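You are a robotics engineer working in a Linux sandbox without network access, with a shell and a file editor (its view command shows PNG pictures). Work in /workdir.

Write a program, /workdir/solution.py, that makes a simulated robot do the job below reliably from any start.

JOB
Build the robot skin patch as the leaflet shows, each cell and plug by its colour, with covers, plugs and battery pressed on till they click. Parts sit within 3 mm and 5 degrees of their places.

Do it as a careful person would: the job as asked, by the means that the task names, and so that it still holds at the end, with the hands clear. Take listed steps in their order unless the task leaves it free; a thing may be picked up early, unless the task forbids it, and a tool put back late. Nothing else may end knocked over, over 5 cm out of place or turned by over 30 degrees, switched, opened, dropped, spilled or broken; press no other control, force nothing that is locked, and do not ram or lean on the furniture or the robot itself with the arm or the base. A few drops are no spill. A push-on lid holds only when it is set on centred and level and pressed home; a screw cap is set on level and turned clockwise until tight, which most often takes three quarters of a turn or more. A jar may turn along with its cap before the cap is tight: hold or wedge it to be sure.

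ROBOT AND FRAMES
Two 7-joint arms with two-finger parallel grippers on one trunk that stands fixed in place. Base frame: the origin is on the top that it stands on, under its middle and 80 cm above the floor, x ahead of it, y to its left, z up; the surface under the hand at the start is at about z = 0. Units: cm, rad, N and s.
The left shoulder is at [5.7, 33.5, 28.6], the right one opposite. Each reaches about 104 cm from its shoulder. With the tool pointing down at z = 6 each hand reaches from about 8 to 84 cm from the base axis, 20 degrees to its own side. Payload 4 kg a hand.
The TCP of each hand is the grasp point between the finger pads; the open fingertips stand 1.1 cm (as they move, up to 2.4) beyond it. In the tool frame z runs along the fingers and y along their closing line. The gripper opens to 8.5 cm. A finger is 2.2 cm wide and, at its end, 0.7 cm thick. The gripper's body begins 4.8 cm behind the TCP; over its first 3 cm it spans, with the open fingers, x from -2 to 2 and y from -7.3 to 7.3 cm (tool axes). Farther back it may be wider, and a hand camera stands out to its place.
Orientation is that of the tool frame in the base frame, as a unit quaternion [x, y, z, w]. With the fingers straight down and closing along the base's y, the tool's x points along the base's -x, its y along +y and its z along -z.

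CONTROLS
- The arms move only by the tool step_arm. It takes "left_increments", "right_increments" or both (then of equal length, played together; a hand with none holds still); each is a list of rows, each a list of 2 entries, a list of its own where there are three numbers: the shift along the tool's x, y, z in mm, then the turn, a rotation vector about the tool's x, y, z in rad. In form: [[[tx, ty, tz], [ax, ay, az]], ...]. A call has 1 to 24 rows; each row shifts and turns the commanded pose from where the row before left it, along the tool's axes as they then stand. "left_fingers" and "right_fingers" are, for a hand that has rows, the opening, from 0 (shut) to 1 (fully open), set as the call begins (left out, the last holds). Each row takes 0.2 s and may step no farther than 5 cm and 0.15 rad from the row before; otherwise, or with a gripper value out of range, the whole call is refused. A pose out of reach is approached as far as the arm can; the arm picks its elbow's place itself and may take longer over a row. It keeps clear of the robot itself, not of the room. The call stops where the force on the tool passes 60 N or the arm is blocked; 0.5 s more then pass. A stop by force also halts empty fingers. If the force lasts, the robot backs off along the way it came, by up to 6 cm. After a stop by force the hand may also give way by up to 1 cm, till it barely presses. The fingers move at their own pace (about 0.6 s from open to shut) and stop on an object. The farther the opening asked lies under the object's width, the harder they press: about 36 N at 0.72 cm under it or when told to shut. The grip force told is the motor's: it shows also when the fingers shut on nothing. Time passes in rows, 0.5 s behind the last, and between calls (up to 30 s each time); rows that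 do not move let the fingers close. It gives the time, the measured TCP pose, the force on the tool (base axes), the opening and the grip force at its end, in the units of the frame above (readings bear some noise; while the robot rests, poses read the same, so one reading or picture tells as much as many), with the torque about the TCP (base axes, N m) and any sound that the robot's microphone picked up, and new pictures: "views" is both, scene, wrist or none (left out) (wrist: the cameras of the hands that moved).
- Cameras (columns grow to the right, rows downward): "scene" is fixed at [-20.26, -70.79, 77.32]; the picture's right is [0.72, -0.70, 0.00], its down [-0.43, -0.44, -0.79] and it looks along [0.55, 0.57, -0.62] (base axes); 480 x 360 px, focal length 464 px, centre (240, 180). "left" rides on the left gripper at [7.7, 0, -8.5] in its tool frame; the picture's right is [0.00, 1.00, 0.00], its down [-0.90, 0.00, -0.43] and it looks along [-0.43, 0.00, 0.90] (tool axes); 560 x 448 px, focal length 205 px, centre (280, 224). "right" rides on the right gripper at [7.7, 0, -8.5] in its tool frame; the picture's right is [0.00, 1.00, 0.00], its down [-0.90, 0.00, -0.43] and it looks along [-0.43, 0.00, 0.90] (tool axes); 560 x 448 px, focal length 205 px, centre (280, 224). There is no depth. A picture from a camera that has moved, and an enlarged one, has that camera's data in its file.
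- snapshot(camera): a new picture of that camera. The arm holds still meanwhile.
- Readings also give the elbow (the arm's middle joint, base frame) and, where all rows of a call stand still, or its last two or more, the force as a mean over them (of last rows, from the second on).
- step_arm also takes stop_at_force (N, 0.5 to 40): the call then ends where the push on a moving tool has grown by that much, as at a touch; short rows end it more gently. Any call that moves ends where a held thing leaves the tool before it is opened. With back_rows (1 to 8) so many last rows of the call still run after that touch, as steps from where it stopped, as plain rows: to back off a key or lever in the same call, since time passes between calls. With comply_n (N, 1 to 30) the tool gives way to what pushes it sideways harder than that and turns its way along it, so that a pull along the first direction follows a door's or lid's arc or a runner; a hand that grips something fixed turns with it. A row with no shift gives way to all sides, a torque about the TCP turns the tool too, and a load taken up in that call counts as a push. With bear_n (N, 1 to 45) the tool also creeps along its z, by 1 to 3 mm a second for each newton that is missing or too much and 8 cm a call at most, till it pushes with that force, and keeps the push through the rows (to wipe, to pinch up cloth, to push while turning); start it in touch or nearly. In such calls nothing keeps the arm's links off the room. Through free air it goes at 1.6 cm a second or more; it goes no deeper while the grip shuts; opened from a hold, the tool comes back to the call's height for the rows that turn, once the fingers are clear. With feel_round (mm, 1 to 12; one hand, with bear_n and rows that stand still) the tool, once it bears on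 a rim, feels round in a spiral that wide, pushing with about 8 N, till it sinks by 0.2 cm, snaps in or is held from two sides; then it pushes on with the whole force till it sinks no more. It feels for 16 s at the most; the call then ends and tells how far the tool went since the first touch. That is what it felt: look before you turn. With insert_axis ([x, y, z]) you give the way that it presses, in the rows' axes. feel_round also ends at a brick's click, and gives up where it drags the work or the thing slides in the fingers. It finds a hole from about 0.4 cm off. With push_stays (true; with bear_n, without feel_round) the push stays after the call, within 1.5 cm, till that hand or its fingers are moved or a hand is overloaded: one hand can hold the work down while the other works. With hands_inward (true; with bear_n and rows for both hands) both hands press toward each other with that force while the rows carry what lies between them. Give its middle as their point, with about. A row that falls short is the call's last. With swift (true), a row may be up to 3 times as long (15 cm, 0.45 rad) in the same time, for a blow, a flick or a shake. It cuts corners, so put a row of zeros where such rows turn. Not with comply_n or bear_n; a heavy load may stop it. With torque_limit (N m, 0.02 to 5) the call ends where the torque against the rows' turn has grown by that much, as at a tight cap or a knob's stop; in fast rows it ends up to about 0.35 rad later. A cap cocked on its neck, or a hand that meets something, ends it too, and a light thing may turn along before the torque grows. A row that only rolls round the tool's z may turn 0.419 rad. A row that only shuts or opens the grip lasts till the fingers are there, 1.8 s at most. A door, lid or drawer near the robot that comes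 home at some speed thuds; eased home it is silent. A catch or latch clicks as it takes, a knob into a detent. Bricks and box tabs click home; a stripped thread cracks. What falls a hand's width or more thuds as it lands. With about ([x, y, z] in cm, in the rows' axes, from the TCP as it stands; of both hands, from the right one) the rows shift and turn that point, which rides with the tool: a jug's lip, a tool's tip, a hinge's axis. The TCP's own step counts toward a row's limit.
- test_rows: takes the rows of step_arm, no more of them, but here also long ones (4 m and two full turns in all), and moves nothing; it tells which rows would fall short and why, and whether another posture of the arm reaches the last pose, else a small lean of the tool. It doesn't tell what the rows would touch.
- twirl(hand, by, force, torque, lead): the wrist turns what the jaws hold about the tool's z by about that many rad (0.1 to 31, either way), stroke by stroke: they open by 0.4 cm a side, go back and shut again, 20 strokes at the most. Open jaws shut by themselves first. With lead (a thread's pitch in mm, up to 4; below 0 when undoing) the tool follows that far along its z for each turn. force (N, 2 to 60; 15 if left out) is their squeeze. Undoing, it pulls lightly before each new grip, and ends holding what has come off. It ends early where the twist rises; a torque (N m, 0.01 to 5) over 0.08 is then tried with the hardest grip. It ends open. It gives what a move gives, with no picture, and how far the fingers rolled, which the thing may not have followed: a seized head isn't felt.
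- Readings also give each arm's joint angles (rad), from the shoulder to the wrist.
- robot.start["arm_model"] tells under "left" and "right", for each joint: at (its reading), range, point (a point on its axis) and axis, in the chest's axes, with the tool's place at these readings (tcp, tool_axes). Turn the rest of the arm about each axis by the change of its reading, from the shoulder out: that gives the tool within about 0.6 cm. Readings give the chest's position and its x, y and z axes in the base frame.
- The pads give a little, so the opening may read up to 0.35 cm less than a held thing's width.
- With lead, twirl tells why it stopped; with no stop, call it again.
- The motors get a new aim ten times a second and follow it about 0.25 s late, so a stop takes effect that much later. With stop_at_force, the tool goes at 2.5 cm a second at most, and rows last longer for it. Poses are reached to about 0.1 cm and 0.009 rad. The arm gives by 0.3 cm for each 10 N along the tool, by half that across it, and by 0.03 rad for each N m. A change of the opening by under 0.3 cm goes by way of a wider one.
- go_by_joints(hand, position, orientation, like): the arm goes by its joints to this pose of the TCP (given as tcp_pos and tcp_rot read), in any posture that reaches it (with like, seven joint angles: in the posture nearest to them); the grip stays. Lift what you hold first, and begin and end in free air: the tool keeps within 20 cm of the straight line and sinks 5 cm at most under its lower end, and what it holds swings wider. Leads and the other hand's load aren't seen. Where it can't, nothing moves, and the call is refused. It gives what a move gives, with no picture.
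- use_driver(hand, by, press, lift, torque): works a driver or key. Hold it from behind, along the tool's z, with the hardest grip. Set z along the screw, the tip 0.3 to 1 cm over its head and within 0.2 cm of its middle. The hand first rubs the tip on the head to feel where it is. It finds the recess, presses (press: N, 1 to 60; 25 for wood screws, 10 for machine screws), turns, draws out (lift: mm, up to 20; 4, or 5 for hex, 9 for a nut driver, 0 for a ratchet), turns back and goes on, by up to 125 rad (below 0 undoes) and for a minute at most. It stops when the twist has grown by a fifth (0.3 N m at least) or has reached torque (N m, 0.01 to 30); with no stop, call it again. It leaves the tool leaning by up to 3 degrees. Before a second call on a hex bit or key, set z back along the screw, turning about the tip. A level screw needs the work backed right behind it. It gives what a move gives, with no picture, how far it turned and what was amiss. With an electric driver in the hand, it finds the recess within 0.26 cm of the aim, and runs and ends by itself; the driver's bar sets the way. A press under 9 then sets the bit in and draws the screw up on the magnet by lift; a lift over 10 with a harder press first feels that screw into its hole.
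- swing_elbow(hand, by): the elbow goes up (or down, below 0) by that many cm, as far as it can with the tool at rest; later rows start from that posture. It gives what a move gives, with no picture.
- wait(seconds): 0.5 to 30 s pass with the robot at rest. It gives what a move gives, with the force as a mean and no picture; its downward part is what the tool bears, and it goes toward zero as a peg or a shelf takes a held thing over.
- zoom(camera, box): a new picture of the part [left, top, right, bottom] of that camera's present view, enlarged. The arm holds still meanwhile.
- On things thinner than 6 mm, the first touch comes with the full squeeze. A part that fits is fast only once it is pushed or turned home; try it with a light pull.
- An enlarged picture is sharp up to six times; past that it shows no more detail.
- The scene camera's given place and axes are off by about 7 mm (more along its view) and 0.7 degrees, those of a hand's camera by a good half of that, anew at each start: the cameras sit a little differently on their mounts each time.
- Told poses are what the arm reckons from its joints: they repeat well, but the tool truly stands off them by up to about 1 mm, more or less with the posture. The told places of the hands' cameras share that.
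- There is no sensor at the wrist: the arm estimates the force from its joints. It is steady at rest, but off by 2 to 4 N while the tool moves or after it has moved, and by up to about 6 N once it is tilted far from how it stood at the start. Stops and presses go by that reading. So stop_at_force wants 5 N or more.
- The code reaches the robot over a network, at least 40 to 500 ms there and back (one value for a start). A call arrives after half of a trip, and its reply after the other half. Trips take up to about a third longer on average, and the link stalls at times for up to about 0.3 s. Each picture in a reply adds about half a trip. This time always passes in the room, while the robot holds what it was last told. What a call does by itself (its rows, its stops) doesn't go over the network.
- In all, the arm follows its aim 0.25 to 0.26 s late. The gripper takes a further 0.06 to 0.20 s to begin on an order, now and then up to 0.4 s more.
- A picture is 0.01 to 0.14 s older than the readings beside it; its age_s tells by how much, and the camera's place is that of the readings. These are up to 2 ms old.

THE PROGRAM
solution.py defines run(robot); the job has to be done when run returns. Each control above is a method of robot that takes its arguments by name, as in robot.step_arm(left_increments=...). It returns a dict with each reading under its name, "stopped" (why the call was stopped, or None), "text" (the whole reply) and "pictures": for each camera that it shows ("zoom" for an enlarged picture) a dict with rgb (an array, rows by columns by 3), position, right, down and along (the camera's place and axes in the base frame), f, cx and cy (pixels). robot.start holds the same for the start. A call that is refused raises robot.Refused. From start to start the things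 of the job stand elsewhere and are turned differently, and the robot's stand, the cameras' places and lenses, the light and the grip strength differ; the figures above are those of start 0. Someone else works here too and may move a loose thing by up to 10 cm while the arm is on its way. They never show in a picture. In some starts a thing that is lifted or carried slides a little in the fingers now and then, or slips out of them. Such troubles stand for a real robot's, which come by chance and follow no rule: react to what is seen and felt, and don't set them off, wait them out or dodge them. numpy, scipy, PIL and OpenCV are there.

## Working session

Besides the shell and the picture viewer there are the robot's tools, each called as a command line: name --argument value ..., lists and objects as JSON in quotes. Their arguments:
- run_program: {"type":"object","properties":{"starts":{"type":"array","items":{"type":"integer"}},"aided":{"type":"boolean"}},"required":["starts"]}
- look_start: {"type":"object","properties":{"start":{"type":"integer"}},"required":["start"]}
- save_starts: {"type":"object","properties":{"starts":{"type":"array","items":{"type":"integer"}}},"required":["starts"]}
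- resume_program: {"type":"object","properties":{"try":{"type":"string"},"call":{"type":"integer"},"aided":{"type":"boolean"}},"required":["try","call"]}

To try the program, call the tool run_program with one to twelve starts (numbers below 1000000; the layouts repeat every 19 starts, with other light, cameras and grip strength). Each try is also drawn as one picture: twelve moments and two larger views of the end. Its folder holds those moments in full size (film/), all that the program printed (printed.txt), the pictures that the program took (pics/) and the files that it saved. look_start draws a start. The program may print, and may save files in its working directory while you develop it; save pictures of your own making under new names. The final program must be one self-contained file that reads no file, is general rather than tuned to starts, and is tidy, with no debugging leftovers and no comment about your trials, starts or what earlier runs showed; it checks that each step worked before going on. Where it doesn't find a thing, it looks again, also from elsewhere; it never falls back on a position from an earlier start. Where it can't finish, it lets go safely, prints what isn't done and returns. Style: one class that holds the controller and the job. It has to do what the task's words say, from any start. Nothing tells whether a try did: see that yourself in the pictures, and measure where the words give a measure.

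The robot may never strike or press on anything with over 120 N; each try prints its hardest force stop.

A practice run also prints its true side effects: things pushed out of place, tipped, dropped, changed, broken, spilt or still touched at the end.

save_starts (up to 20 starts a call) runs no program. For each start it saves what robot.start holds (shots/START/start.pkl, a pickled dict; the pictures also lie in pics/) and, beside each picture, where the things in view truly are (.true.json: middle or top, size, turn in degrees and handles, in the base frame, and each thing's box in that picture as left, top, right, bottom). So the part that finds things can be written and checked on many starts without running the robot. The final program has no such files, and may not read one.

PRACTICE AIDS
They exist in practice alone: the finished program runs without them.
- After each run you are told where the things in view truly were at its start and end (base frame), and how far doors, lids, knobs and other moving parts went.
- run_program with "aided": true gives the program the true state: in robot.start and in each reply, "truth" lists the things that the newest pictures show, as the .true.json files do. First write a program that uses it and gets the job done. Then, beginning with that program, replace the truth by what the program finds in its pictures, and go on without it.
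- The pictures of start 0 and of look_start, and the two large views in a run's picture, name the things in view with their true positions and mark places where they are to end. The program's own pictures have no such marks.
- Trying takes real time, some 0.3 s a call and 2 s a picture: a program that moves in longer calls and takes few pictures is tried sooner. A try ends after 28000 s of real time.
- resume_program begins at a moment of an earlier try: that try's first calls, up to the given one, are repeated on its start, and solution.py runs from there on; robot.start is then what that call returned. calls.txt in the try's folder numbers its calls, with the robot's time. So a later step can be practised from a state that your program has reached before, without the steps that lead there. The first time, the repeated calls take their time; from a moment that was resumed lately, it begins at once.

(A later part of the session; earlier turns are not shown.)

run_program --starts '[2,3,4,5,6,7,8,9,10]' --aided true

```text
start 2: the program ran to its end; ended at 31 s after 24 calls; force stops 0; side effects: none; picture: runs/005_start2/film.png
truly, at the start (base frame, cm): skin carrier middle [27.3, -4.4, 1.0], turned -96.0 degrees; range cell middle [29.7, 27.3, 1.5], turned -155.0 degrees; force cell middle [38.0, 23.1, 1.5], turned -90.0 degrees; heat cell middle [40.9, 36.0, 1.5], turned 147.0 degrees; force cell middle [34.3, 35.9, 1.5], turned 169.0 degrees; force cell middle [32.0, 14.9, 1.5], turned -109.0 degrees; range cell middle [38.0, 29.9, 1.5], turned -90.0 degrees; heat cell middle [40.6, 13.1, 1.5], turned -18.0 degrees; skin hub middle [19.2, -32.2, 1.4], turned 61.0 degrees; cell cover middle [38.2, -23.0, 1.5], turned -90.0 degrees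; cell cover middle [38.2, -30.0, 1.5], turned -90.0 degrees; cell cover middle [38.2, -37.0, 1.5], turned -90.0 degrees; cell cover middle [29.0, -53.9, 0.9], turned -48.0 degrees; cell cover middle [30.7, -23.0, 1.5], turned -90.0 degrees; cell cover middle [30.7, -30.0, 1.5], turned -90.0 degrees; cell cover middle [30.7, -37.0, 1.5], turned -90.0 degrees
truly, at the end (base frame, cm): skin carrier middle [27.3, -4.4, 1.0], turned -96.0 degrees; range cell middle [29.7, 27.3, 1.5], turned -155.0 degrees; force cell middle [38.0, 23.1, 1.5], turned -90.0 degrees; heat cell middle [40.9, 36.0, 1.5], turned 147.0 degrees; force cell middle [34.3, 35.9, 1.5], turned 169.0 degrees; force cell middle [32.0, 14.9, 1.5], turned -109.0 degrees; range cell middle [38.0, 29.9, 1.5], turned -90.0 degrees; heat cell middle [40.6, 13.1, 1.5], turned -18.0 degrees; skin hub middle [19.2, -32.2, 1.4], turned 61.0 degrees; cell cover middle [38.2, -23.0, 1.5], turned -90.0 degrees; cell cover middle [38.2, -30.0, 1.5], turned -90.0 degrees; cell cover middle [38.2, -37.0, 1.5], turned -90.0 degrees; cell cover middle [29.0, -53.9, 0.9], turned -48.0 degrees; cell cover middle [30.7, -23.0, 1.5], turned -90.0 degrees; cell cover middle [30.7, -30.0, 1.5], turned -90.0 degrees; cell cover middle [30.7, -37.0, 1.5], turned -90.0 degrees
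[0.173, 0.431, -0.517, 1.557, 0.223, 1.211, 2.412] [0.675, 0.518, 1.124, 1.543, -0.473, 1.379, -2.653]
left [36. 25. 31.] [-0.04  0.04 -0.01] [-0.0012  0.0038 -0.0014] [-0.108, 0.035, -0.374, 1.819, 0.01, 1.295, 2.276] [7.1, 33.7, 70.61]
right [ 36. -25.  31.] [-0.01  0.    0.03] [ 0.0019 -0.0006 -0.003 ] [1.433, 0.709, 2.046, 1.859, -0.621, 1.641, -3.061] [11.3, -5.71, 60.21]
left [28.  28.  29.5] [ 5.99 -2.2   1.18] [-0.0023  0.     -1.899 ] [-0.12, -0.019, -0.354, 1.88, -0.009, 1.281, 1.667] [4.91, 33.52, 70.6]
right [ 28.  -32.   29.5] [6.25 5.42 1.13] [-0.0024 -0.0024  1.9867] [1.1, 1.096, 2.396, 1.913, -0.749, 2.051, -3.06] [24.5, -0.21, 47.48]
left [22.8 -4.4 14. ] [-5.11 38.92  8.  ] [-0.0023  0.     -1.9018] [-0.208, -0.391, -0.035, 2.442, -0.017, 1.093, 2.084] [-9.78, 30.2, 67.5]
left [27.3  0.1 14. ] [-8.06 31.28  8.02] [ 0.003  -0.     -1.1944] [0.098, -0.344, -0.012, 2.421, -0.002, 1.065, 2.658] [-8.1, 34.91, 68.2]
left [31.8 -4.4 14. ] [-13.01  34.76   8.02] [ 0.    -0.002  0.102] [0.927, -0.428, 0.436, 2.436, 0.199, 1.103, 2.424] [-3.92, 47.1, 67.0]
left [27.3 -1.4 22. ] [-9.62 32.38  2.03] [-0.0015 -0.0015 -1.0818] [0.773, -0.475, 0.323, 2.393, 0.155, 1.204, 2.112] [-7.22, 46.7, 66.11]
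left [28.  35.  29.5] [22.1  12.44  1.91] [-0.0015 -0.0015 -1.0818] [-0.141, 0.377, 0.269, 1.374, -0.101, 1.405, 3.063] [21.4, 35.8, 67.59]
right [22.8 -4.4 14. ] [  2.53 -28.29  10.67] [-0.0024 -0.0024  1.9867] [1.112, 1.004, 2.475, 2.269, -0.56, 1.737, -2.768] [23.31, -1.71, 50.8]
right [27.3 -8.9 14. ] [  0.34 -17.85  10.67] [1.7000e-03 1.7000e-03 1.9836e+00] [1.663, 0.698, 2.215, 2.206, -0.545, 1.426, -1.958] [5.01, -5.51, 60.52]
right [31.8 -4.4 14. ] [-10.09 -20.06  10.69] [-0.0024 -0.      1.9883] [2.375, 0.494, 2.463, 2.293, -0.319, 1.258, -0.906] [-7.51, -17.68, 65.39]
right [27.3 -7.4 22. ] [ -1.05 -19.95  10.79] [-5.0000e-03  1.7000e-03  1.9879e+00] [1.731, 0.693, 2.424, 2.014, -0.435, 1.672, -1.953] [3.3, -5.91, 60.7]
right [ 28.  -35.   29.5] [23.19 19.43 10.76] [-0.0034  0.0034  1.9899] [0.988, 0.688, 1.489, 1.04, -0.737, 1.925, -2.55] [21.92, -10.89, 60.7]

start 3: the program ran to its end; ended at 35 s after 24 calls; force stops 0; side effects: none; picture: runs/005_start3/film.png
truly, at the start (base frame, cm): skin carrier middle [23.8, -12.4, 1.0], turned -95.0 degrees; range cell middle [27.2, 18.8, 1.5], turned 103.0 degrees; force cell middle [31.3, 12.4, 1.5], turned -157.0 degrees; heat cell middle [31.4, 30.2, 1.5], turned 127.0 degrees; force cell middle [26.2, 26.7, 1.5], turned -90.0 degrees; force cell middle [26.2, 13.1, 1.5], turned -90.0 degrees; range cell middle [36.1, 18.1, 1.5], turned 87.0 degrees; heat cell middle [33.0, 6.3, 1.5], turned -90.0 degrees; skin hub middle [18.4, -35.9, 1.5], turned -1.0 degrees; cell cover middle [33.1, -31.7, 1.5], turned -91.0 degrees; cell cover middle [33.0, -38.7, 1.5], turned -91.0 degrees; cell cover middle [32.8, -45.7, 1.5], turned -91.0 degrees; cell cover middle [32.8, -64.3, 0.9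], turned 119.0 degrees; cell cover middle [25.6, -31.5, 1.5], turned -91.0 degrees; cell cover middle [25.5, -38.5, 1.5], turned -91.0 degrees; cell cover middle [25.3, -45.5, 1.5], turned -91.0 degrees
truly, at the end (base frame, cm): skin carrier middle [23.8, -12.4, 1.0], turned -95.0 degrees; range cell middle [27.2, 18.8, 1.5], turned 103.0 degrees; force cell middle [31.3, 12.4, 1.5], turned -157.0 degrees; heat cell middle [31.4, 30.2, 1.5], turned 127.0 degrees; force cell middle [26.2, 26.7, 1.5], turned -90.0 degrees; force cell middle [26.2, 13.1, 1.5], turned -90.0 degrees; range cell middle [36.1, 18.1, 1.5], turned 87.0 degrees; heat cell middle [33.0, 6.3, 1.5], turned -90.0 degrees; skin hub middle [18.4, -35.9, 1.5], turned -1.0 degrees; cell cover middle [33.1, -31.7, 1.5], turned -91.0 degrees; cell cover middle [33.0, -38.7, 1.5], turned -91.0 degrees; cell cover middle [32.8, -45.7, 1.5], turned -91.0 degrees; cell cover middle [32.8, -64.3, 0.9], turned 119.0 degrees; cell cover middle [25.6, -31.5, 1.5], turned -91.0 degrees; cell cover middle [25.5, -38.5, 1.5], turned -91.0 degrees; cell cover middle [25.3, -45.5, 1.5], turned -91.0 degrees
[0.963, 0.478, 0.124, 1.386, -0.061, 1.281, 2.306] [0.202, 0.379, 0.815, 1.581, -0.283, 1.304, -2.489]
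left [36. 25. 31.] [-0.05  0.01  0.  ] [0.0013 0.0025 0.003 ] [0.628, 0.012, 0.38, 1.841, -0.005, 1.293, 2.292] [6.91, 33.07, 70.7]
right [ 36. -25.  31.] [ 0.    0.04 -0.06] [-0.0025 -0.0013 -0.0011] [1.435, 0.71, 2.044, 1.861, -0.62, 1.637, -3.063] [11.19, -5.61, 60.11]
left [28.  28.  29.5] [ 6.01 -2.23  1.18] [-0.0023  0.0023 -1.9074] [0.627, -0.038, 0.367, 1.899, 0.014, 1.281, 1.642] [5.21, 34.3, 70.59]
right [ 28.  -32.   29.5] [6.14 5.3  0.99] [-0.0024 -0.0024  1.9739] [1.094, 1.101, 2.403, 1.922, -0.749, 2.053, -3.06] [24.79, -0.2, 47.19]
left [ 19.3 -12.4  14. ] [-2.94 48.9   8.84] [-0.0023  0.     -1.9074] [-0.616, -0.438, -0.147, 2.426, -0.068, 1.152, 2.419] [-9.0, 23.1, 66.61]
left [23.8 -7.9 14. ] [-7.11 43.71  8.85] [ 0.0014  0.0043 -0.5352] [-0.529, -0.433, -0.143, 2.424, -0.063, 1.15, 2.531] [-9.6, 24.5, 66.7]
left [ 28.3 -12.4  14. ] [-11.61  48.21   8.85] [0.0021 0.0021 1.0373] [-0.529, -0.433, -0.143, 2.424, -0.063, 1.15, 2.531] [-9.6, 24.5, 66.7]
left [23.8 -9.4 22. ] [-7.5  44.99  1.47] [ 0.0028  0.0028 -0.4186] [-0.618, -0.463, -0.183, 2.409, -0.084, 1.19, 2.475] [-9.71, 22.5, 66.2]
left [28.  35.  29.5] [10.25 39.44  1.51] [ 0.      0.0028 -0.4203] [-0.836, 0.527, 0.134, 1.14, -0.065, 1.478, 2.951] [19.77, 49.1, 64.88]
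right [ 19.3 -12.4  14. ] [  3.51 -26.36   4.52] [ 0.     -0.0095  1.975 ] [0.869, 0.909, 2.325, 2.457, -0.623, 1.443, -2.519] [28.8, -8.51, 54.1]
right [ 23.8 -16.9  14. ] [  1.41 -15.97   4.55] [-1.7000e-03 -5.0000e-03  1.9734e+00] [1.424, 0.654, 2.168, 2.428, -0.578, 1.187, -1.644] [11.31, -7.49, 61.7]
right [ 28.3 -12.4  14. ] [ -9.02 -18.12   4.6 ] [-0.0024 -0.0024  1.9722] [2.55, 0.351, 2.745, 2.527, -0.168, 0.942, -0.853] [-5.2, -23.3, 68.0]
right [ 23.8 -15.4  22. ] [  0.08 -18.13   4.64] [-0.005  -0.0084  1.9715] [2.025, 0.447, 2.569, 2.241, -0.251, 1.29, -2.079] [-0.6, -15.59, 66.38]
right [ 28.  -35.   29.5] [12.19 13.09  4.7 ] [-0.0033 -0.0033  1.9734] [1.449, 0.349, 1.559, 1.653, -0.353, 1.487, -2.599] [8.99, -18.19, 67.9]

start 4: the program ran to its end; ended at 38 s after 24 calls; force stops 0; side effects: none; picture: runs/005_start4/film.png
truly, at the start (base frame, cm): skin carrier middle [30.4, -7.3, 1.0], turned -86.0 degrees; range cell middle [31.2, 24.9, 1.5], turned -90.0 degrees; force cell middle [41.4, 17.8, 1.5], turned 11.0 degrees; heat cell middle [41.8, 36.9, 1.2], turned -19.0 degrees; force cell middle [31.2, 31.7, 1.5], turned -90.0 degrees; force cell middle [30.4, 15.8, 1.5], turned 5.0 degrees; range cell middle [36.3, 29.4, 1.5], turned 15.0 degrees; heat cell middle [35.7, 11.5, 1.5], turned 0.0 degrees; skin hub middle [21.1, -31.8, 1.5], turned -15.0 degrees; cell cover middle [38.0, -26.9, 1.5], turned -71.0 degrees; cell cover middle [37.0, -33.9, 1.5], turned -84.0 degrees; cell cover middle [39.6, -39.8, 1.5], turned -178.0 degrees; cell cover middle [37.7, -50.2, 1.5], turned 105.0 degrees; cell cover middle [28.8, -27.7, 1.5], turned -84.0 degrees; cell cover middle [29.5, -34.7, 1.5], turned -84.0 degrees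; cell cover middle [30.3, -41.6, 1.5], turned -84.0 degrees
truly, at the end (base frame, cm): skin carrier middle [30.4, -7.3, 1.0], turned -86.0 degrees; range cell middle [31.2, 24.9, 1.5], turned -90.0 degrees; force cell middle [41.4, 17.8, 1.5], turned 11.0 degrees; heat cell middle [41.8, 36.9, 1.2], turned -19.0 degrees; force cell middle [31.2, 31.7, 1.5], turned -90.0 degrees; force cell middle [30.4, 15.8, 1.5], turned 5.0 degrees; range cell middle [36.3, 29.4, 1.5], turned 15.0 degrees; heat cell middle [35.7, 11.5, 1.5], turned 0.0 degrees; skin hub middle [21.1, -31.8, 1.5], turned -15.0 degrees; cell cover middle [38.0, -26.9, 1.5], turned -71.0 degrees; cell cover middle [37.0, -33.9, 1.5], turned -84.0 degrees; cell cover middle [39.6, -39.8, 1.5], turned -178.0 degrees; cell cover middle [37.7, -50.2, 1.5], turned 105.0 degrees; cell cover middle [28.8, -27.7, 1.5], turned -84.0 degrees; cell cover middle [29.5, -34.7, 1.5], turned -84.0 degrees; cell cover middle [30.3, -41.6, 1.5], turned -84.0 degrees
[0.356, 0.463, -0.354, 1.45, 0.162, 1.257, 2.414] [-0.73, 0.681, -1.487, 1.593, 0.681, 1.499, 2.349]
left [36. 25. 31.] [-0.06 -0.01  0.01] [0.    0.    0.003] [0.061, 0.024, -0.202, 1.827, 0.005, 1.29, 2.276] [6.89, 33.5, 70.59]
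right [ 36. -25.  31.] [0.03 0.04 0.04] [-0.0019  0.0006 -0.003 ] [-0.974, 0.356, -1.597, 1.801, 0.365, 1.365, 1.838] [12.89, -45.3, 68.21]
left [28.  28.  29.5] [ 0.   -0.04  0.09] [-0.002 -0.002  0.002] [-0.112, -0.18, -0.265, 2.047, -0.051, 1.265, -0.136] [-1.72, 32.7, 70.0]
right [ 28.  -32.   29.5] [-0.01  0.03  0.04] [ 0.    -0.006 -0.   ] [-2.087, 0.272, -2.314, 2.049, 0.209, 1.281, -0.305] [-0.79, -41.6, 69.21]
left [25.9 -7.3 14. ] [0.   0.04 0.06] [-0.    -0.002  0.002] [0.744, 0.588, -0.553, 1.735, 0.375, 0.923, -1.45] [23.39, 17.8, 63.79]
left [30.4 -2.8 14. ] [-0.01  0.01  0.07] [-0.     -0.0028  0.0014] [0.353, 0.712, -0.984, 1.782, 0.689, 1.035, -0.033] [31.69, 24.38, 60.81]
left [34.9 -7.3 14. ] [ 0.06 -0.01  0.07] [0.002 0.002 0.002] [0.316, 1.007, -1.288, 1.55, 0.984, 1.346, 1.426] [39.8, 23.0, 51.59]
left [30.4 -4.3 22. ] [0.06 0.04 0.13] [ 0.0014 -0.0014  0.0028] [0.347, 0.63, -1.054, 1.611, 0.572, 1.243, 0.059] [29.2, 25.5, 62.91]
left [28.  35.  29.5] [-0.03  0.03  0.09] [-0. -0.  0.] [-1.403, 0.719, -2.164, 2.042, 0.578, 1.557, 0.663] [9.09, 60.21, 60.6]
right [25.9 -7.3 14. ] [ 0.01 -0.01  0.1 ] [-0.002 -0.002  0.002] [-1.869, -0.328, -2.601, 2.129, -0.244, 0.744, -0.572] [8.39, -19.21, 68.31]
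right [ 30.4 -11.8  14. ] [0.04 0.01 0.11] [ 0.0014 -0.0014  0.0014] [-2.091, -0.319, -2.632, 2.136, -0.23, 0.735, 1.183] [11.2, -20.4, 68.39]
right [34.9 -7.3 14. ] [ 0.08 -0.01  0.11] [0. 0. 0.] [-2.157, -0.431, -2.71, 1.944, -0.243, 0.815, 2.721] [14.42, -17.2, 66.7]
right [ 30.4 -10.3  22. ] [ 0.08 -0.03  0.19] [ 0.0071 -0.0014 -0.    ] [-1.745, -0.241, -2.271, 1.96, -0.222, 1.033, 1.143] [6.29, -22.41, 69.3]
right [ 28.  -35.   29.5] [ 0.   -0.06  0.12] [ 0.0042  0.0014 -0.    ] [-1.901, 0.377, -2.152, 2.039, 0.318, 1.33, 1.208] [-0.32, -46.71, 67.89]

start 5: the program ran to its end; ended at 31 s after 24 calls; force stops 0; side effects: none; picture: runs/005_start5/film.png
truly, at the start (base frame, cm): skin carrier middle [26.0, -5.8, 1.0], turned -175.0 degrees; range cell middle [31.1, 26.7, 1.5], turned 0.0 degrees; force cell middle [37.5, 16.2, 1.5], turned -53.0 degrees; heat cell middle [36.4, 38.5, 1.5], turned -87.0 degrees; force cell middle [28.9, 39.8, 1.5], turned 64.0 degrees; force cell middle [31.3, 15.9, 1.5], turned 165.0 degrees; range cell middle [37.1, 33.5, 1.5], turned 73.0 degrees; heat cell middle [38.9, 8.4, 0.9], turned -66.0 degrees; skin hub middle [19.1, -32.3, 1.4], turned -52.0 degrees; cell cover middle [39.8, -23.1, 1.5], turned -161.0 degrees; cell cover middle [38.1, -29.4, 1.5], turned -85.0 degrees; cell cover middle [39.0, -39.9, 1.5], turned -160.0 degrees; cell cover middle [31.8, -55.0, 0.9], turned 118.0 degrees; cell cover middle [30.0, -23.1, 1.5], turned -85.0 degrees; cell cover middle [30.7, -30.1, 1.5], turned -85.0 degrees; cell cover middle [31.3, -37.1, 1.5], turned -85.0 degrees
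truly, at the end (base frame, cm): skin carrier middle [26.0, -5.8, 1.0], turned -175.0 degrees; range cell middle [31.1, 26.7, 1.5], turned 0.0 degrees; force cell middle [37.5, 16.2, 1.5], turned -53.0 degrees; heat cell middle [36.4, 38.5, 1.5], turned -87.0 degrees; force cell middle [28.9, 39.8, 1.5], turned 64.0 degrees; force cell middle [31.3, 15.9, 1.5], turned 165.0 degrees; range cell middle [37.1, 33.5, 1.5], turned 73.0 degrees; heat cell middle [38.9, 8.4, 0.9], turned -66.0 degrees; skin hub middle [19.1, -32.3, 1.4], turned -52.0 degrees; cell cover middle [39.8, -23.1, 1.5], turned -161.0 degrees; cell cover middle [38.1, -29.4, 1.5], turned -85.0 degrees; cell cover middle [39.0, -39.9, 1.5], turned -160.0 degrees; cell cover middle [31.8, -55.0, 0.9], turned 118.0 degrees; cell cover middle [30.0, -23.1, 1.5], turned -85.0 degrees; cell cover middle [30.7, -30.1, 1.5], turned -85.0 degrees; cell cover middle [31.3, -37.1, 1.5], turned -85.0 degrees
[0.283, 0.614, -0.436, 1.016, 0.246, 1.557, 2.491] [0.403, 0.562, 0.962, 1.396, -0.459, 1.417, -2.588]
left [36. 25. 31.] [-0.02  0.04 -0.02] [-0.0012  0.0038  0.0011] [-0.061, 0.033, -0.323, 1.82, 0.009, 1.293, 2.274] [7.11, 33.61, 70.6]
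right [ 36. -25.  31.] [ 0.02  0.07 -0.01] [ 0.0032 -0.0031 -0.0011] [1.433, 0.71, 2.046, 1.859, -0.623, 1.641, -3.061] [11.3, -5.61, 60.08]
left [28.  28.  29.5] [ 6.   -2.26  1.12] [-0.0023  0.     -1.9062] [-0.07, -0.019, -0.309, 1.881, -0.009, 1.281, 1.669] [4.98, 33.5, 70.6]
right [ 28.  -32.   29.5] [6.07 5.24 1.08] [-0.0047 -0.      1.9695] [1.096, 1.1, 2.403, 1.92, -0.745, 2.051, -3.063] [24.71, -0.18, 47.3]
left [21.5 -5.8 14. ] [-5.93 42.14  7.12] [-0.0023 -0.0047 -1.909 ] [-0.754, -0.443, -0.206, 2.485, -0.103, 1.096, 2.524] [-7.6, 20.99, 66.5]
left [26.  -1.3 14. ] [-10.29  37.6    7.14] [-0.0014  0.0043 -0.3454] [-0.75, -0.44, -0.216, 2.482, -0.101, 1.096, 2.519] [-7.6, 21.1, 66.62]
left [30.5 -5.8 14. ] [-14.79  42.1    7.14] [0.0021 0.0043 1.2254] [-0.75, -0.44, -0.216, 2.482, -0.101, 1.096, 2.519] [-7.6, 21.1, 66.62]
left [26.  -2.8 22. ] [-10.29  39.1   -0.86] [-0.0014  0.0043 -0.3454] [-0.75, -0.44, -0.216, 2.482, -0.101, 1.096, 2.519] [-7.6, 21.1, 66.62]
left [28.  35.  29.5] [ 2.26 36.23 -0.87] [-0.0014  0.0014 -0.3454] [-0.92, 0.363, 0.126, 1.477, -0.045, 1.307, 2.965] [14.69, 45.29, 67.9]
right [21.5 -5.8 14. ] [  3.97 -27.51  10.36] [-0.0047 -0.0071  1.9722] [1.077, 1.007, 2.468, 2.276, -0.571, 1.731, -2.749] [24.4, -2.32, 50.7]
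right [ 26.  -10.3  14. ] [  1.85 -17.08  10.26] [ 1.7000e-03 -1.7000e-03  1.9734e+00] [1.63, 0.698, 2.208, 2.218, -0.552, 1.415, -1.934] [5.89, -5.49, 60.49]
right [30.5 -5.8 14. ] [ -8.63 -19.19  10.3 ] [-0.0024 -0.0024  1.9722] [2.353, 0.489, 2.463, 2.306, -0.318, 1.241, -0.894] [-7.0, -17.6, 65.61]
right [26.  -8.8 22. ] [  0.4  -19.17  10.33] [-0.005  -0.005   1.9754] [1.71, 0.688, 2.421, 2.028, -0.436, 1.655, -1.943] [3.91, -6.0, 60.81]
right [ 28.  -35.   29.5] [21.66 19.15 10.41] [-0.0033 -0.      1.9754] [1.054, 0.672, 1.536, 1.119, -0.716, 1.895, -2.538] [20.2, -10.4, 61.11]

start 6: the program ran to its end; ended at 38 s after 24 calls; force stops 0; side effects: none; picture: runs/005_start6/film.png
truly, at the start (base frame, cm): skin carrier middle [28.9, 1.9, 1.0], turned -86.0 degrees; range cell middle [31.2, 34.9, 1.5], turned -90.0 degrees; force cell middle [33.3, 22.7, 1.5], turned -70.0 degrees; heat cell middle [42.3, 46.1, 1.3], turned -140.0 degrees; force cell middle [31.2, 41.7, 1.5], turned -90.0 degrees; force cell middle [31.2, 28.1, 1.5], turned -90.0 degrees; range cell middle [38.8, 29.8, 1.5], turned 40.0 degrees; heat cell middle [41.2, 18.6, 1.5], turned -70.0 degrees; skin hub middle [20.1, -29.6, 1.5], turned -120.0 degrees; cell cover middle [38.2, -18.0, 1.5], turned -90.0 degrees; cell cover middle [38.2, -25.0, 1.5], turned -90.0 degrees; cell cover middle [40.9, -35.3, 1.5], turned 92.0 degrees; cell cover middle [35.5, -43.4, 1.4], turned 103.0 degrees; cell cover middle [30.7, -18.0, 1.5], turned -90.0 degrees; cell cover middle [30.7, -25.0, 1.5], turned -90.0 degrees; cell cover middle [30.7, -32.0, 1.5], turned -90.0 degrees
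truly, at the end (base frame, cm): skin carrier middle [28.9, 1.9, 1.0], turned -86.0 degrees; range cell middle [31.2, 34.9, 1.5], turned -90.0 degrees; force cell middle [33.3, 22.7, 1.5], turned -70.0 degrees; heat cell middle [42.3, 46.1, 1.3], turned -140.0 degrees; force cell middle [31.2, 41.7, 1.5], turned -90.0 degrees; force cell middle [31.2, 28.1, 1.5], turned -90.0 degrees; range cell middle [38.8, 29.8, 1.5], turned 40.0 degrees; heat cell middle [41.2, 18.6, 1.5], turned -70.0 degrees; skin hub middle [20.1, -29.6, 1.5], turned -120.0 degrees; cell cover middle [38.2, -18.0, 1.5], turned -90.0 degrees; cell cover middle [38.2, -25.0, 1.5], turned -90.0 degrees; cell cover middle [40.9, -35.3, 1.5], turned 92.0 degrees; cell cover middle [35.5, -43.4, 1.4], turned 103.0 degrees; cell cover middle [30.7, -18.0, 1.5], turned -90.0 degrees; cell cover middle [30.7, -25.0, 1.5], turned -90.0 degrees; cell cover middle [30.7, -32.0, 1.5], turned -90.0 degrees
[-0.532, 0.452, -1.033, 1.532, 0.394, 1.381, 2.611] [-0.147, 0.361, -0.761, 1.674, 0.262, 1.213, 2.466]
left [36. 25. 31.] [ 0.03  0.01 -0.03] [-0.002  -0.0069  0.003 ] [-0.695, 0.072, -1.0, 1.813, 0.063, 1.283, 2.218] [7.29, 35.2, 70.6]
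right [ 36. -25.  31.] [ 0.02  0.01 -0.03] [ 0.0051 -0.0037 -0.003 ] [-0.367, 0.044, -0.642, 1.817, 0.024, 1.286, 2.258] [7.09, -34.09, 70.61]
left [28.  28.  29.5] [ 0.04 -0.01  0.08] [-0.    -0.002 -0.002] [-1.098, -0.353, -0.908, 2.033, -0.284, 1.339, 0.288] [-1.6, 19.99, 67.88]
right [ 28.  -32.   29.5] [0.   0.04 0.1 ] [ 0.002 -0.004  0.002] [-0.703, -0.227, -0.565, 2.051, -0.129, 1.281, 0.187] [-1.9, -27.19, 69.51]
left [24.4  1.9 14. ] [0.04 0.01 0.09] [ 0.002 -0.002 -0.004] [-1.272, -0.771, -1.737, 2.009, -0.852, 1.148, -0.087] [-4.0, 4.91, 58.3]
left [28.9  6.4 14. ] [0.06 0.02 0.12] [-0.0042  0.0014  0.    ] [-1.602, -0.517, -2.11, 2.044, -0.576, 0.901, 1.382] [5.19, 11.7, 64.91]
left [33.4  1.9 14. ] [ 0.1  -0.02  0.11] [ 0.    -0.002 -0.002] [-1.946, -0.508, -2.567, 1.852, -0.347, 0.881, 2.686] [12.0, 13.1, 65.2]
left [28.9  4.9 22. ] [ 0.   -0.05  0.21] [-0.0028  0.     -0.0028] [-1.506, -0.386, -2.061, 1.873, -0.384, 1.108, 1.164] [3.51, 16.8, 67.4]
left [28.  35.  29.5] [0.   0.   0.09] [-0.0057  0.     -0.0028] [-1.653, 0.525, -2.117, 2.04, 0.443, 1.407, 0.967] [2.78, 53.4, 65.29]
right [24.4  1.9 14. ] [0.03 0.1  0.04] [ 0.    -0.004  0.004] [0.501, 0.574, -0.845, 1.908, 0.546, 0.906, -1.614] [26.1, -22.89, 64.21]
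right [28.9 -2.6 14. ] [0.03 0.08 0.08] [ 0.0028 -0.0028 -0.0028] [0.131, 0.782, -1.274, 1.95, 0.862, 1.098, -0.211] [35.1, -30.19, 58.9]
right [33.4  1.9 14. ] [0.13 0.05 0.13] [ 0.     0.004 -0.004] [0.168, 1.093, -1.511, 1.733, 1.103, 1.443, 1.279] [42.71, -27.89, 48.51]
right [28.9 -1.1 22. ] [0.07 0.05 0.11] [ 0.0014 -0.0042 -0.    ] [0.113, 0.672, -1.356, 1.78, 0.696, 1.272, -0.079] [31.61, -31.08, 61.89]
right [ 28.  -35.   29.5] [-0.01  0.04  0.14] [ 0.0014 -0.0014 -0.0057] [-1.21, 0.883, -2.248, 2.042, 0.653, 1.714, 0.41] [15.89, -63.71, 55.71]

start 7: the program ran to its end; ended at 40 s after 24 calls; force stops 0; side effects: none; picture: runs/005_start7/film.png
truly, at the start (base frame, cm): skin carrier middle [28.0, 1.4, 1.0], turned -1.0 degrees; range cell middle [33.1, 35.3, 1.5], turned 95.0 degrees; force cell middle [38.0, 28.1, 1.5], turned -90.0 degrees; heat cell middle [39.2, 45.2, 1.5], turned 152.0 degrees; force cell middle [25.8, 45.2, 1.5], turned 67.0 degrees; force cell middle [31.2, 28.1, 1.5], turned -90.0 degrees; range cell middle [42.5, 38.7, 1.3], turned -171.0 degrees; heat cell middle [38.8, 16.1, 1.2], turned 93.0 degrees; skin hub middle [21.5, -27.6, 1.5], turned -46.0 degrees; cell cover middle [42.1, -18.9, 1.4], turned -179.0 degrees; cell cover middle [38.2, -25.0, 1.5], turned -90.0 degrees; cell cover middle [39.8, -33.8, 1.5], turned 145.0 degrees; cell cover middle [36.7, -41.2, 1.5], turned -121.0 degrees; cell cover middle [30.7, -18.0, 1.5], turned -90.0 degrees; cell cover middle [30.7, -25.0, 1.5], turned -90.0 degrees; cell cover middle [30.7, -32.0, 1.5], turned -90.0 degrees
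truly, at the end (base frame, cm): skin carrier middle [28.0, 1.4, 1.0], turned -1.0 degrees; range cell middle [33.1, 35.3, 1.5], turned 95.0 degrees; force cell middle [38.0, 28.1, 1.5], turned -90.0 degrees; heat cell middle [39.2, 45.2, 1.5], turned 152.0 degrees; force cell middle [25.8, 45.2, 1.5], turned 67.0 degrees; force cell middle [31.2, 28.1, 1.5], turned -90.0 degrees; range cell middle [42.5, 38.7, 1.3], turned -171.0 degrees; heat cell middle [38.8, 16.1, 1.2], turned 93.0 degrees; skin hub middle [21.5, -27.6, 1.5], turned -46.0 degrees; cell cover middle [42.1, -18.9, 1.4], turned -179.0 degrees; cell cover middle [38.2, -25.0, 1.5], turned -90.0 degrees; cell cover middle [39.8, -33.8, 1.5], turned 145.0 degrees; cell cover middle [36.7, -41.2, 1.5], turned -121.0 degrees; cell cover middle [30.7, -18.0, 1.5], turned -90.0 degrees; cell cover middle [30.7, -25.0, 1.5], turned -90.0 degrees; cell cover middle [30.7, -32.0, 1.5], turned -90.0 degrees
[-0.232, 0.464, -0.695, 1.562, 0.309, 1.227, 2.627] [-0.386, 0.564, -1.096, 1.4, 0.499, 1.471, 2.449]
left [36. 25. 31.] [-0.07 -0.04  0.02] [ 0.      0.     -0.0014] [-0.36, 0.044, -0.639, 1.815, 0.026, 1.292, 2.258] [7.11, 34.1, 70.59]
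right [ 36. -25.  31.] [-0.05  0.02 -0.06] [ 0.0013 -0.0025 -0.003 ] [-0.805, 0.094, -1.133, 1.812, 0.087, 1.288, 2.189] [7.69, -36.08, 70.49]
left [28.  28.  29.5] [-0.04  0.03  0.09] [ 0.     0.006 -0.002] [-0.614, -0.213, -0.646, 2.035, -0.133, 1.285, 0.017] [-2.01, 28.18, 69.59]
right [ 28.  -32.   29.5] [0.02 0.05 0.04] [ 0.    -0.002 -0.   ] [-1.325, -0.398, -0.899, 2.046, -0.318, 1.361, 0.534] [1.19, -16.91, 67.2]
left [23.5  1.4 14. ] [-0.01 -0.05  0.07] [-0.002  0.002  0.   ] [0.44, 0.508, -0.855, 2.012, 0.508, 0.846, -1.581] [24.4, 25.2, 65.6]
left [28.   5.9 14. ] [0.03 0.05 0.12] [-0.0028  0.      0.0028] [0.045, 0.709, -1.274, 2.047, 0.813, 1.025, -0.166] [32.9, 32.81, 60.89]
left [32.5  1.4 14. ] [ 0.   -0.04  0.1 ] [0.006 0.002 0.   ] [0.094, 1.056, -1.524, 1.84, 1.077, 1.403, 1.264] [42.32, 30.69, 49.9]
left [28.   4.4 22. ] [-0.02  0.01  0.12] [0.     0.0028 0.    ] [0.0, 0.609, -1.391, 1.873, 0.641, 1.223, -0.031] [29.59, 34.09, 63.4]
left [28.  35.  29.5] [-0.04  0.    0.17] [-0.0014  0.0042  0.    ] [-1.227, 0.866, -2.238, 2.039, 0.646, 1.7, 0.443] [15.21, 63.4, 56.2]
right [23.5  1.4 14. ] [-0.05  0.05  0.02] [-0.004 -0.002  0.002] [-1.262, -0.771, -1.815, 1.932, -0.833, 1.147, -0.216] [-4.3, -4.99, 58.31]
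right [28.  -3.1 14. ] [0.04 0.07 0.01] [-0.      0.0028  0.0028] [-1.59, -0.534, -2.19, 1.981, -0.553, 0.913, 1.262] [4.9, -11.09, 64.49]
right [32.5  1.4 14. ] [0.05 0.04 0.02] [ 0.     0.    -0.002] [-1.934, -0.534, -2.632, 1.789, -0.323, 0.902, 2.583] [12.1, -12.09, 64.6]
right [28.  -1.6 22. ] [-0.02  0.02  0.1 ] [ 0.0042 -0.0014  0.0028] [-1.51, -0.414, -2.14, 1.819, -0.387, 1.119, 1.077] [3.4, -15.69, 66.89]
right [ 28.  -35.   29.5] [-0.06  0.03  0.1 ] [ 0.0028 -0.0028 -0.0028] [-1.674, 0.513, -2.124, 2.042, 0.436, 1.4, 0.976] [2.4, -52.9, 65.52]

start 8: the program ran to its end; ended at 45 s after 24 calls; force stops 0; side effects: none; picture: runs/005_start8/film.png
truly, at the start (base frame, cm): skin carrier middle [31.0, 0.0, 1.0], turned -90.0 degrees; range cell middle [31.2, 34.9, 1.5], turned -90.0 degrees; force cell middle [38.0, 28.1, 1.5], turned -90.0 degrees; heat cell middle [36.2, 43.4, 1.5], turned -19.0 degrees; force cell middle [25.2, 46.7, 1.3], turned -168.0 degrees; force cell middle [32.4, 28.8, 1.5], turned -47.0 degrees; range cell middle [39.6, 33.4, 1.5], turned -2.0 degrees; heat cell middle [37.2, 18.8, 1.5], turned -54.0 degrees; skin hub middle [19.6, -31.4, 1.4], turned 79.0 degrees; cell cover middle [40.1, -21.2, 1.5], turned -81.0 degrees; cell cover middle [38.4, -27.7, 1.5], turned -87.0 degrees; cell cover middle [38.7, -34.6, 1.5], turned -87.0 degrees; cell cover middle [31.5, -50.6, 0.9], turned -126.0 degrees; cell cover middle [32.1, -21.7, 1.5], turned 113.0 degrees; cell cover middle [30.9, -28.0, 1.5], turned -87.0 degrees; cell cover middle [32.6, -35.7, 1.5], turned 15.0 degrees
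truly, at the end (base frame, cm): skin carrier middle [31.0, 0.0, 1.0], turned -90.0 degrees; range cell middle [31.2, 34.9, 1.5], turned -90.0 degrees; force cell middle [38.0, 28.1, 1.5], turned -90.0 degrees; heat cell middle [36.2, 43.4, 1.5], turned -19.0 degrees; force cell middle [25.2, 46.7, 1.3], turned -168.0 degrees; force cell middle [32.4, 28.8, 1.5], turned -47.0 degrees; range cell middle [39.6, 33.4, 1.5], turned -2.0 degrees; heat cell middle [37.2, 18.8, 1.5], turned -54.0 degrees; skin hub middle [19.6, -31.4, 1.4], turned 79.0 degrees; cell cover middle [40.1, -21.2, 1.5], turned -81.0 degrees; cell cover middle [38.4, -27.7, 1.5], turned -87.0 degrees; cell cover middle [38.7, -34.6, 1.5], turned -87.0 degrees; cell cover middle [31.5, -50.6, 0.9], turned -126.0 degrees; cell cover middle [32.1, -21.7, 1.5], turned 113.0 degrees; cell cover middle [30.9, -28.0, 1.5], turned -87.0 degrees; cell cover middle [32.6, -35.7, 1.5], turned 15.0 degrees
[-0.213, 0.227, -0.696, 1.614, 0.148, 1.354, 2.639] [0.419, 0.201, -0.305, 1.52, 0.061, 1.429, 2.416]
left [36. 25. 31.] [-0.05 -0.05 -0.01] [ 0.0006 -0.0019  0.003 ] [-0.305, 0.04, -0.583, 1.817, 0.026, 1.29, 2.255] [7.11, 33.99, 70.6]
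right [ 36. -25.  31.] [-0.06 -0.05  0.01] [ 0.0038 -0.0012 -0.003 ] [0.155, 0.019, -0.098, 1.831, -0.002, 1.29, 2.286] [6.8, -33.4, 70.72]
left [28.  28.  29.5] [ 0.   -0.03  0.11] [-0.002 -0.002 -0.004] [-0.553, -0.211, -0.6, 2.039, -0.126, 1.279, 0.002] [-2.11, 28.69, 69.7]
right [ 28.  -32.   29.5] [-0.03 -0.01  0.07] [-0.002  0.004 -0.002] [-0.099, -0.187, -0.112, 2.059, -0.021, 1.272, -0.005] [-1.91, -32.8, 69.91]
left [26.5  0.  14. ] [-0.08 -0.01  0.03] [-0.    -0.    -0.004] [0.475, 0.529, -0.759, 1.932, 0.475, 0.866, -1.478] [24.91, 24.11, 65.1]
left [31.   4.5 14. ] [-0.04  0.02  0.04] [-0.0042  0.0014  0.0028] [0.072, 0.73, -1.208, 1.958, 0.803, 1.042, -0.08] [33.6, 32.0, 60.31]
left [35.5  0.  14. ] [-0.04  0.01  0.03] [-0.002 -0.002  0.   ] [0.103, 1.051, -1.464, 1.749, 1.072, 1.391, 1.363] [42.1, 30.39, 50.11]
left [31.  3. 22.] [-0.06  0.03  0.15] [-0.     -0.0057 -0.0028] [0.047, 0.627, -1.306, 1.791, 0.648, 1.237, 0.038] [30.21, 32.89, 63.0]
left [28.  35.  29.5] [-0.14  0.    0.07] [-0.0014 -0.0042  0.0028] [-1.3, 0.81, -2.211, 2.046, 0.623, 1.639, 0.524] [12.61, 62.39, 57.99]
right [26.5  0.  14. ] [-0.1   0.04  0.01] [ 0.002  0.002 -0.   ] [0.634, 0.464, -0.518, 1.937, 0.307, 0.817, -1.319] [21.32, -22.48, 66.27]
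right [31.  -4.5 14. ] [ 0.   -0.08  0.08] [-0.0014  0.0042  0.0014] [0.19, 0.585, -0.948, 1.955, 0.597, 0.916, 0.129] [28.51, -29.49, 63.9]
right [35.5  0.  14. ] [-0.01 -0.03  0.05] [ 0.002  0.004 -0.002] [0.129, 0.909, -1.278, 1.745, 0.925, 1.232, 1.48] [38.69, -29.7, 54.89]
right [31. -3. 22.] [-0.05  0.    0.15] [-0.0014 -0.0042  0.0014] [0.15, 0.483, -1.042, 1.791, 0.463, 1.136, 0.229] [25.01, -31.01, 66.12]
right [ 28.  -35.   29.5] [-0.08  0.02  0.16] [-0.0028 -0.     -0.0028] [-1.567, 0.581, -2.128, 2.04, 0.49, 1.454, 0.86] [4.6, -55.7, 64.01]

start 9: the program ran to its end; ended at 43 s after 24 calls; force stops 0; side effects: none; picture: runs/005_start9/film.png
truly, at the start (base frame, cm): skin carrier middle [25.5, 0.8, 1.0], turned -165.0 degrees; range cell middle [34.0, 35.0, 1.5], turned 35.0 degrees; force cell middle [39.3, 27.8, 1.5], turned -89.0 degrees; heat cell middle [39.1, 41.4, 1.5], turned -89.0 degrees; force cell middle [32.3, 41.3, 1.5], turned -89.0 degrees; force cell middle [32.5, 25.1, 1.5], turned -129.0 degrees; range cell middle [39.2, 34.6, 1.5], turned -89.0 degrees; heat cell middle [39.4, 21.0, 1.5], turned -89.0 degrees; skin hub middle [20.0, -29.2, 1.5], turned -75.0 degrees; cell cover middle [38.2, -18.0, 1.5], turned -90.0 degrees; cell cover middle [38.2, -25.0, 1.5], turned -90.0 degrees; cell cover middle [38.2, -32.0, 1.5], turned -90.0 degrees; cell cover middle [40.1, -42.0, 1.4], turned 113.0 degrees; cell cover middle [30.7, -18.0, 1.5], turned -90.0 degrees; cell cover middle [31.9, -26.2, 1.5], turned -176.0 degrees; cell cover middle [30.7, -32.0, 1.5], turned -90.0 degrees
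truly, at the end (base frame, cm): skin carrier middle [25.5, 0.8, 1.0], turned -165.0 degrees; range cell middle [34.0, 35.0, 1.5], turned 35.0 degrees; force cell middle [39.3, 27.8, 1.5], turned -89.0 degrees; heat cell middle [39.1, 41.4, 1.5], turned -89.0 degrees; force cell middle [32.3, 41.3, 1.5], turned -89.0 degrees; force cell middle [32.5, 25.1, 1.5], turned -129.0 degrees; range cell middle [39.2, 34.6, 1.5], turned -89.0 degrees; heat cell middle [39.4, 21.0, 1.5], turned -89.0 degrees; skin hub middle [20.0, -29.2, 1.5], turned -75.0 degrees; cell cover middle [38.2, -18.0, 1.5], turned -90.0 degrees; cell cover middle [38.2, -25.0, 1.5], turned -90.0 degrees; cell cover middle [38.2, -32.0, 1.5], turned -90.0 degrees; cell cover middle [40.1, -42.0, 1.4], turned 113.0 degrees; cell cover middle [30.7, -18.0, 1.5], turned -90.0 degrees; cell cover middle [31.9, -26.2, 1.5], turned -176.0 degrees; cell cover middle [30.7, -32.0, 1.5], turned -90.0 degrees
[0.035, 0.248, -0.48, 1.515, 0.115, 1.407, 2.621] [-0.026, 0.347, -0.707, 1.422, 0.223, 1.454, 2.464]
left [36. 25. 31.] [-0.02 -0.02 -0.06] [ 0.0006 -0.0019 -0.0014] [-0.089, 0.031, -0.356, 1.822, 0.012, 1.288, 2.272] [7.02, 33.7, 70.59]
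right [ 36. -25.  31.] [-0.04  0.02 -0.02] [-0.0019  0.0006 -0.0011] [-0.283, 0.042, -0.56, 1.817, 0.024, 1.292, 2.258] [7.22, -34.0, 70.61]
left [28.  28.  29.5] [-0.02 -0.02  0.1 ] [-0.002 -0.004  0.   ] [-0.26, -0.187, -0.38, 2.046, -0.073, 1.267, -0.093] [-1.99, 31.49, 69.92]
right [ 28.  -32.   29.5] [-0.01  0.05  0.09] [ 0.002  0.    -0.002] [-0.592, -0.209, -0.49, 2.051, -0.103, 1.278, 0.14] [-1.89, -28.41, 69.71]
left [21.   0.8 14. ] [ 0.   -0.01  0.  ] [ 0.004 -0.    -0.002] [0.625, 0.438, -0.674, 2.033, 0.38, 0.796, -1.524] [20.61, 23.31, 66.8]
left [25.5  5.3 14. ] [0.06 0.07 0.02] [0.0042 0.0042 0.    ] [0.155, 0.597, -1.136, 2.073, 0.691, 0.922, -0.11] [29.0, 30.3, 63.7]
left [30.   0.8 14. ] [0.   0.02 0.03] [0.004 0.    0.002] [0.14, 0.948, -1.422, 1.878, 0.997, 1.279, 1.257] [39.6, 29.39, 53.6]
left [25.5  3.8 22. ] [-0.02  0.    0.12] [-0.     -0.0028  0.0014] [0.086, 0.48, -1.255, 1.904, 0.51, 1.131, 0.035] [24.9, 32.41, 66.2]
left [28.  35.  29.5] [-0.04 -0.02  0.13] [-0.0014 -0.0042  0.    ] [-1.316, 0.792, -2.201, 2.044, 0.616, 1.623, 0.55] [12.0, 62.09, 58.5]
right [21.   0.8 14. ] [0.   0.05 0.06] [-0.     0.002 -0.   ] [0.55, 0.517, -0.833, 1.986, 0.504, 0.855, -1.66] [23.8, -22.99, 65.39]
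right [25.5 -3.7 14. ] [-0.02  0.03  0.08] [0.0028 0.0028 0.0014] [0.147, 0.719, -1.274, 2.037, 0.82, 1.033, -0.262] [33.1, -29.98, 60.69]
right [30.   0.8 14. ] [0.03 0.   0.08] [ 0.     0.006 -0.002] [0.171, 1.058, -1.522, 1.834, 1.077, 1.4, 1.19] [41.99, -27.9, 49.8]
right [25.5 -2.2 22. ] [0.01 0.01 0.12] [ 0.0014 -0.0042 -0.0057] [0.103, 0.611, -1.384, 1.866, 0.648, 1.223, -0.131] [29.62, -31.58, 63.39]
right [ 28.  -35.   29.5] [-0.08  0.    0.19] [ 0.0028  0.     -0.0028] [-1.192, 0.897, -2.26, 2.042, 0.658, 1.73, 0.391] [16.6, -63.88, 55.21]

start 10: the program ran to its end; ended at 20 s after 24 calls; force stops 0; side effects: none; picture: runs/005_start10/film.png
truly, at the start (base frame, cm): skin carrier middle [21.1, -7.6, 1.0], turned -95.0 degrees; range cell middle [26.2, 24.9, 1.5], turned -90.0 degrees; force cell middle [33.0, 18.1, 1.5], turned -90.0 degrees; heat cell middle [34.1, 36.3, 1.3], turned 102.0 degrees; force cell middle [26.2, 31.7, 1.5], turned -90.0 degrees; force cell middle [26.2, 18.1, 1.5], turned -90.0 degrees; range cell middle [35.9, 26.5, 1.5], turned 118.0 degrees; heat cell middle [28.2, 12.1, 1.5], turned -179.0 degrees; skin hub middle [16.6, -53.7, 1.4], turned 24.0 degrees; cell cover middle [33.2, -28.0, 1.5], turned -90.0 degrees; cell cover middle [33.2, -35.0, 1.5], turned -90.0 degrees; cell cover middle [35.0, -43.5, 1.5], turned 80.0 degrees; cell cover middle [34.7, -52.8, 1.4], turned -148.0 degrees; cell cover middle [23.3, -26.5, 1.5], turned 59.0 degrees; cell cover middle [23.4, -34.2, 1.5], turned -146.0 degrees; cell cover middle [25.7, -42.0, 1.5], turned -90.0 degrees
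truly, at the end (base frame, cm): skin carrier middle [21.1, -7.6, 1.0], turned -95.0 degrees; range cell middle [26.2, 24.9, 1.5], turned -90.0 degrees; force cell middle [33.0, 18.1, 1.5], turned -90.0 degrees; heat cell middle [34.1, 36.3, 1.3], turned 102.0 degrees; force cell middle [26.2, 31.7, 1.5], turned -90.0 degrees; force cell middle [26.2, 18.1, 1.5], turned -90.0 degrees; range cell middle [35.9, 26.5, 1.5], turned 118.0 degrees; heat cell middle [28.2, 12.1, 1.5], turned -179.0 degrees; skin hub middle [16.6, -53.7, 1.4], turned 24.0 degrees; cell cover middle [33.2, -28.0, 1.5], turned -90.0 degrees; cell cover middle [33.2, -35.0, 1.5], turned -90.0 degrees; cell cover middle [35.0, -43.5, 1.5], turned 80.0 degrees; cell cover middle [34.7, -52.8, 1.4], turned -148.0 degrees; cell cover middle [23.3, -26.5, 1.5], turned 59.0 degrees; cell cover middle [23.4, -34.2, 1.5], turned -146.0 degrees; cell cover middle [25.7, -42.0, 1.5], turned -90.0 degrees
[0.857, 0.403, 0.059, 1.496, -0.024, 1.244, 2.347] [0.522, 0.175, 1.023, 1.691, -0.152, 1.36, -2.616]
left [36. 25. 31.] [-0.06  0.1  -0.01] [0.    0.    0.003] [0.56, 0.01, 0.312, 1.841, -0.003, 1.29, 2.29] [6.8, 33.08, 70.7]
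right [ 36. -25.  31.] [ 0.    0.07 -0.01] [-0.0013  0.0025  0.0014] [1.433, 0.709, 2.039, 1.857, -0.618, 1.641, -3.063] [11.3, -5.69, 60.21]
left [28.  28.  29.5] [ 5.98 -2.24  1.19] [ 0.      0.0023 -1.9062] [0.56, -0.038, 0.298, 1.899, 0.014, 1.281, 1.641] [5.1, 34.2, 70.6]
right [ 28.  -32.   29.5] [6.11 5.25 1.06] [-0.0024 -0.      1.975 ] [1.094, 1.1, 2.403, 1.92, -0.747, 2.053, -3.056] [24.8, -0.31, 47.3]
left [16.6 -7.6 14. ] [-1.11 47.23  7.04] [ 0.     0.    -1.909] [-0.005, -0.435, 0.351, 2.482, 0.166, 1.075, 2.155] [-11.49, 33.51, 66.9]
left [21.1 -3.1 14. ] [-5.6  42.73  7.04] [ 0.0014  0.0014 -0.3382] [-0.005, -0.433, 0.349, 2.482, 0.166, 1.075, 2.154] [-11.49, 33.51, 66.9]
left [25.6 -7.6 14. ] [-10.09  47.23   7.04] [0.0021 0.     1.2326] [-0.005, -0.433, 0.349, 2.482, 0.166, 1.075, 2.154] [-11.49, 33.51, 66.9]
left [21.1 -4.6 22. ] [-5.67 44.16 -0.8 ] [ 0.0014  0.0014 -0.321 ] [-0.012, -0.438, 0.34, 2.48, 0.164, 1.084, 2.136] [-11.71, 33.4, 66.8]
left [28.  35.  29.5] [ 6.47 39.98 -0.85] [ 0.0014  0.0014 -0.321 ] [-0.689, 0.513, 0.492, 1.285, -0.236, 1.401, 3.058] [21.79, 46.8, 65.1]
right [16.6 -7.6 14. ] [  1.01 -37.64   2.32] [-0.0047 -0.0024  1.975 ] [0.52, 0.75, 2.22, 2.531, -0.625, 1.201, -2.197] [32.01, -19.9, 59.01]
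right [ 21.1 -12.1  14. ] [ -3.37 -32.87   2.31] [-0.0014 -0.0014  0.4841] [0.426, 0.878, 2.279, 2.532, -0.648, 1.333, -1.977] [36.4, -20.89, 55.09]
right [25.6 -7.6 14. ] [ -7.86 -37.38   2.32] [ 0.     -0.0021 -1.0867] [0.426, 0.876, 2.279, 2.531, -0.648, 1.332, -1.977] [36.41, -20.99, 55.1]
right [ 21.1 -10.6  22. ] [ -3.36 -34.38  -5.68] [-0.0014 -0.0014  0.4841] [0.426, 0.876, 2.279, 2.531, -0.648, 1.332, -1.977] [36.4, -20.92, 55.1]
right [ 28.  -35.   29.5] [  7.37 -28.3   -5.68] [ 0.0014 -0.0014  0.4841] [0.051, 0.969, 1.801, 1.712, -0.939, 1.679, -2.463] [41.01, -32.5, 51.92]
```

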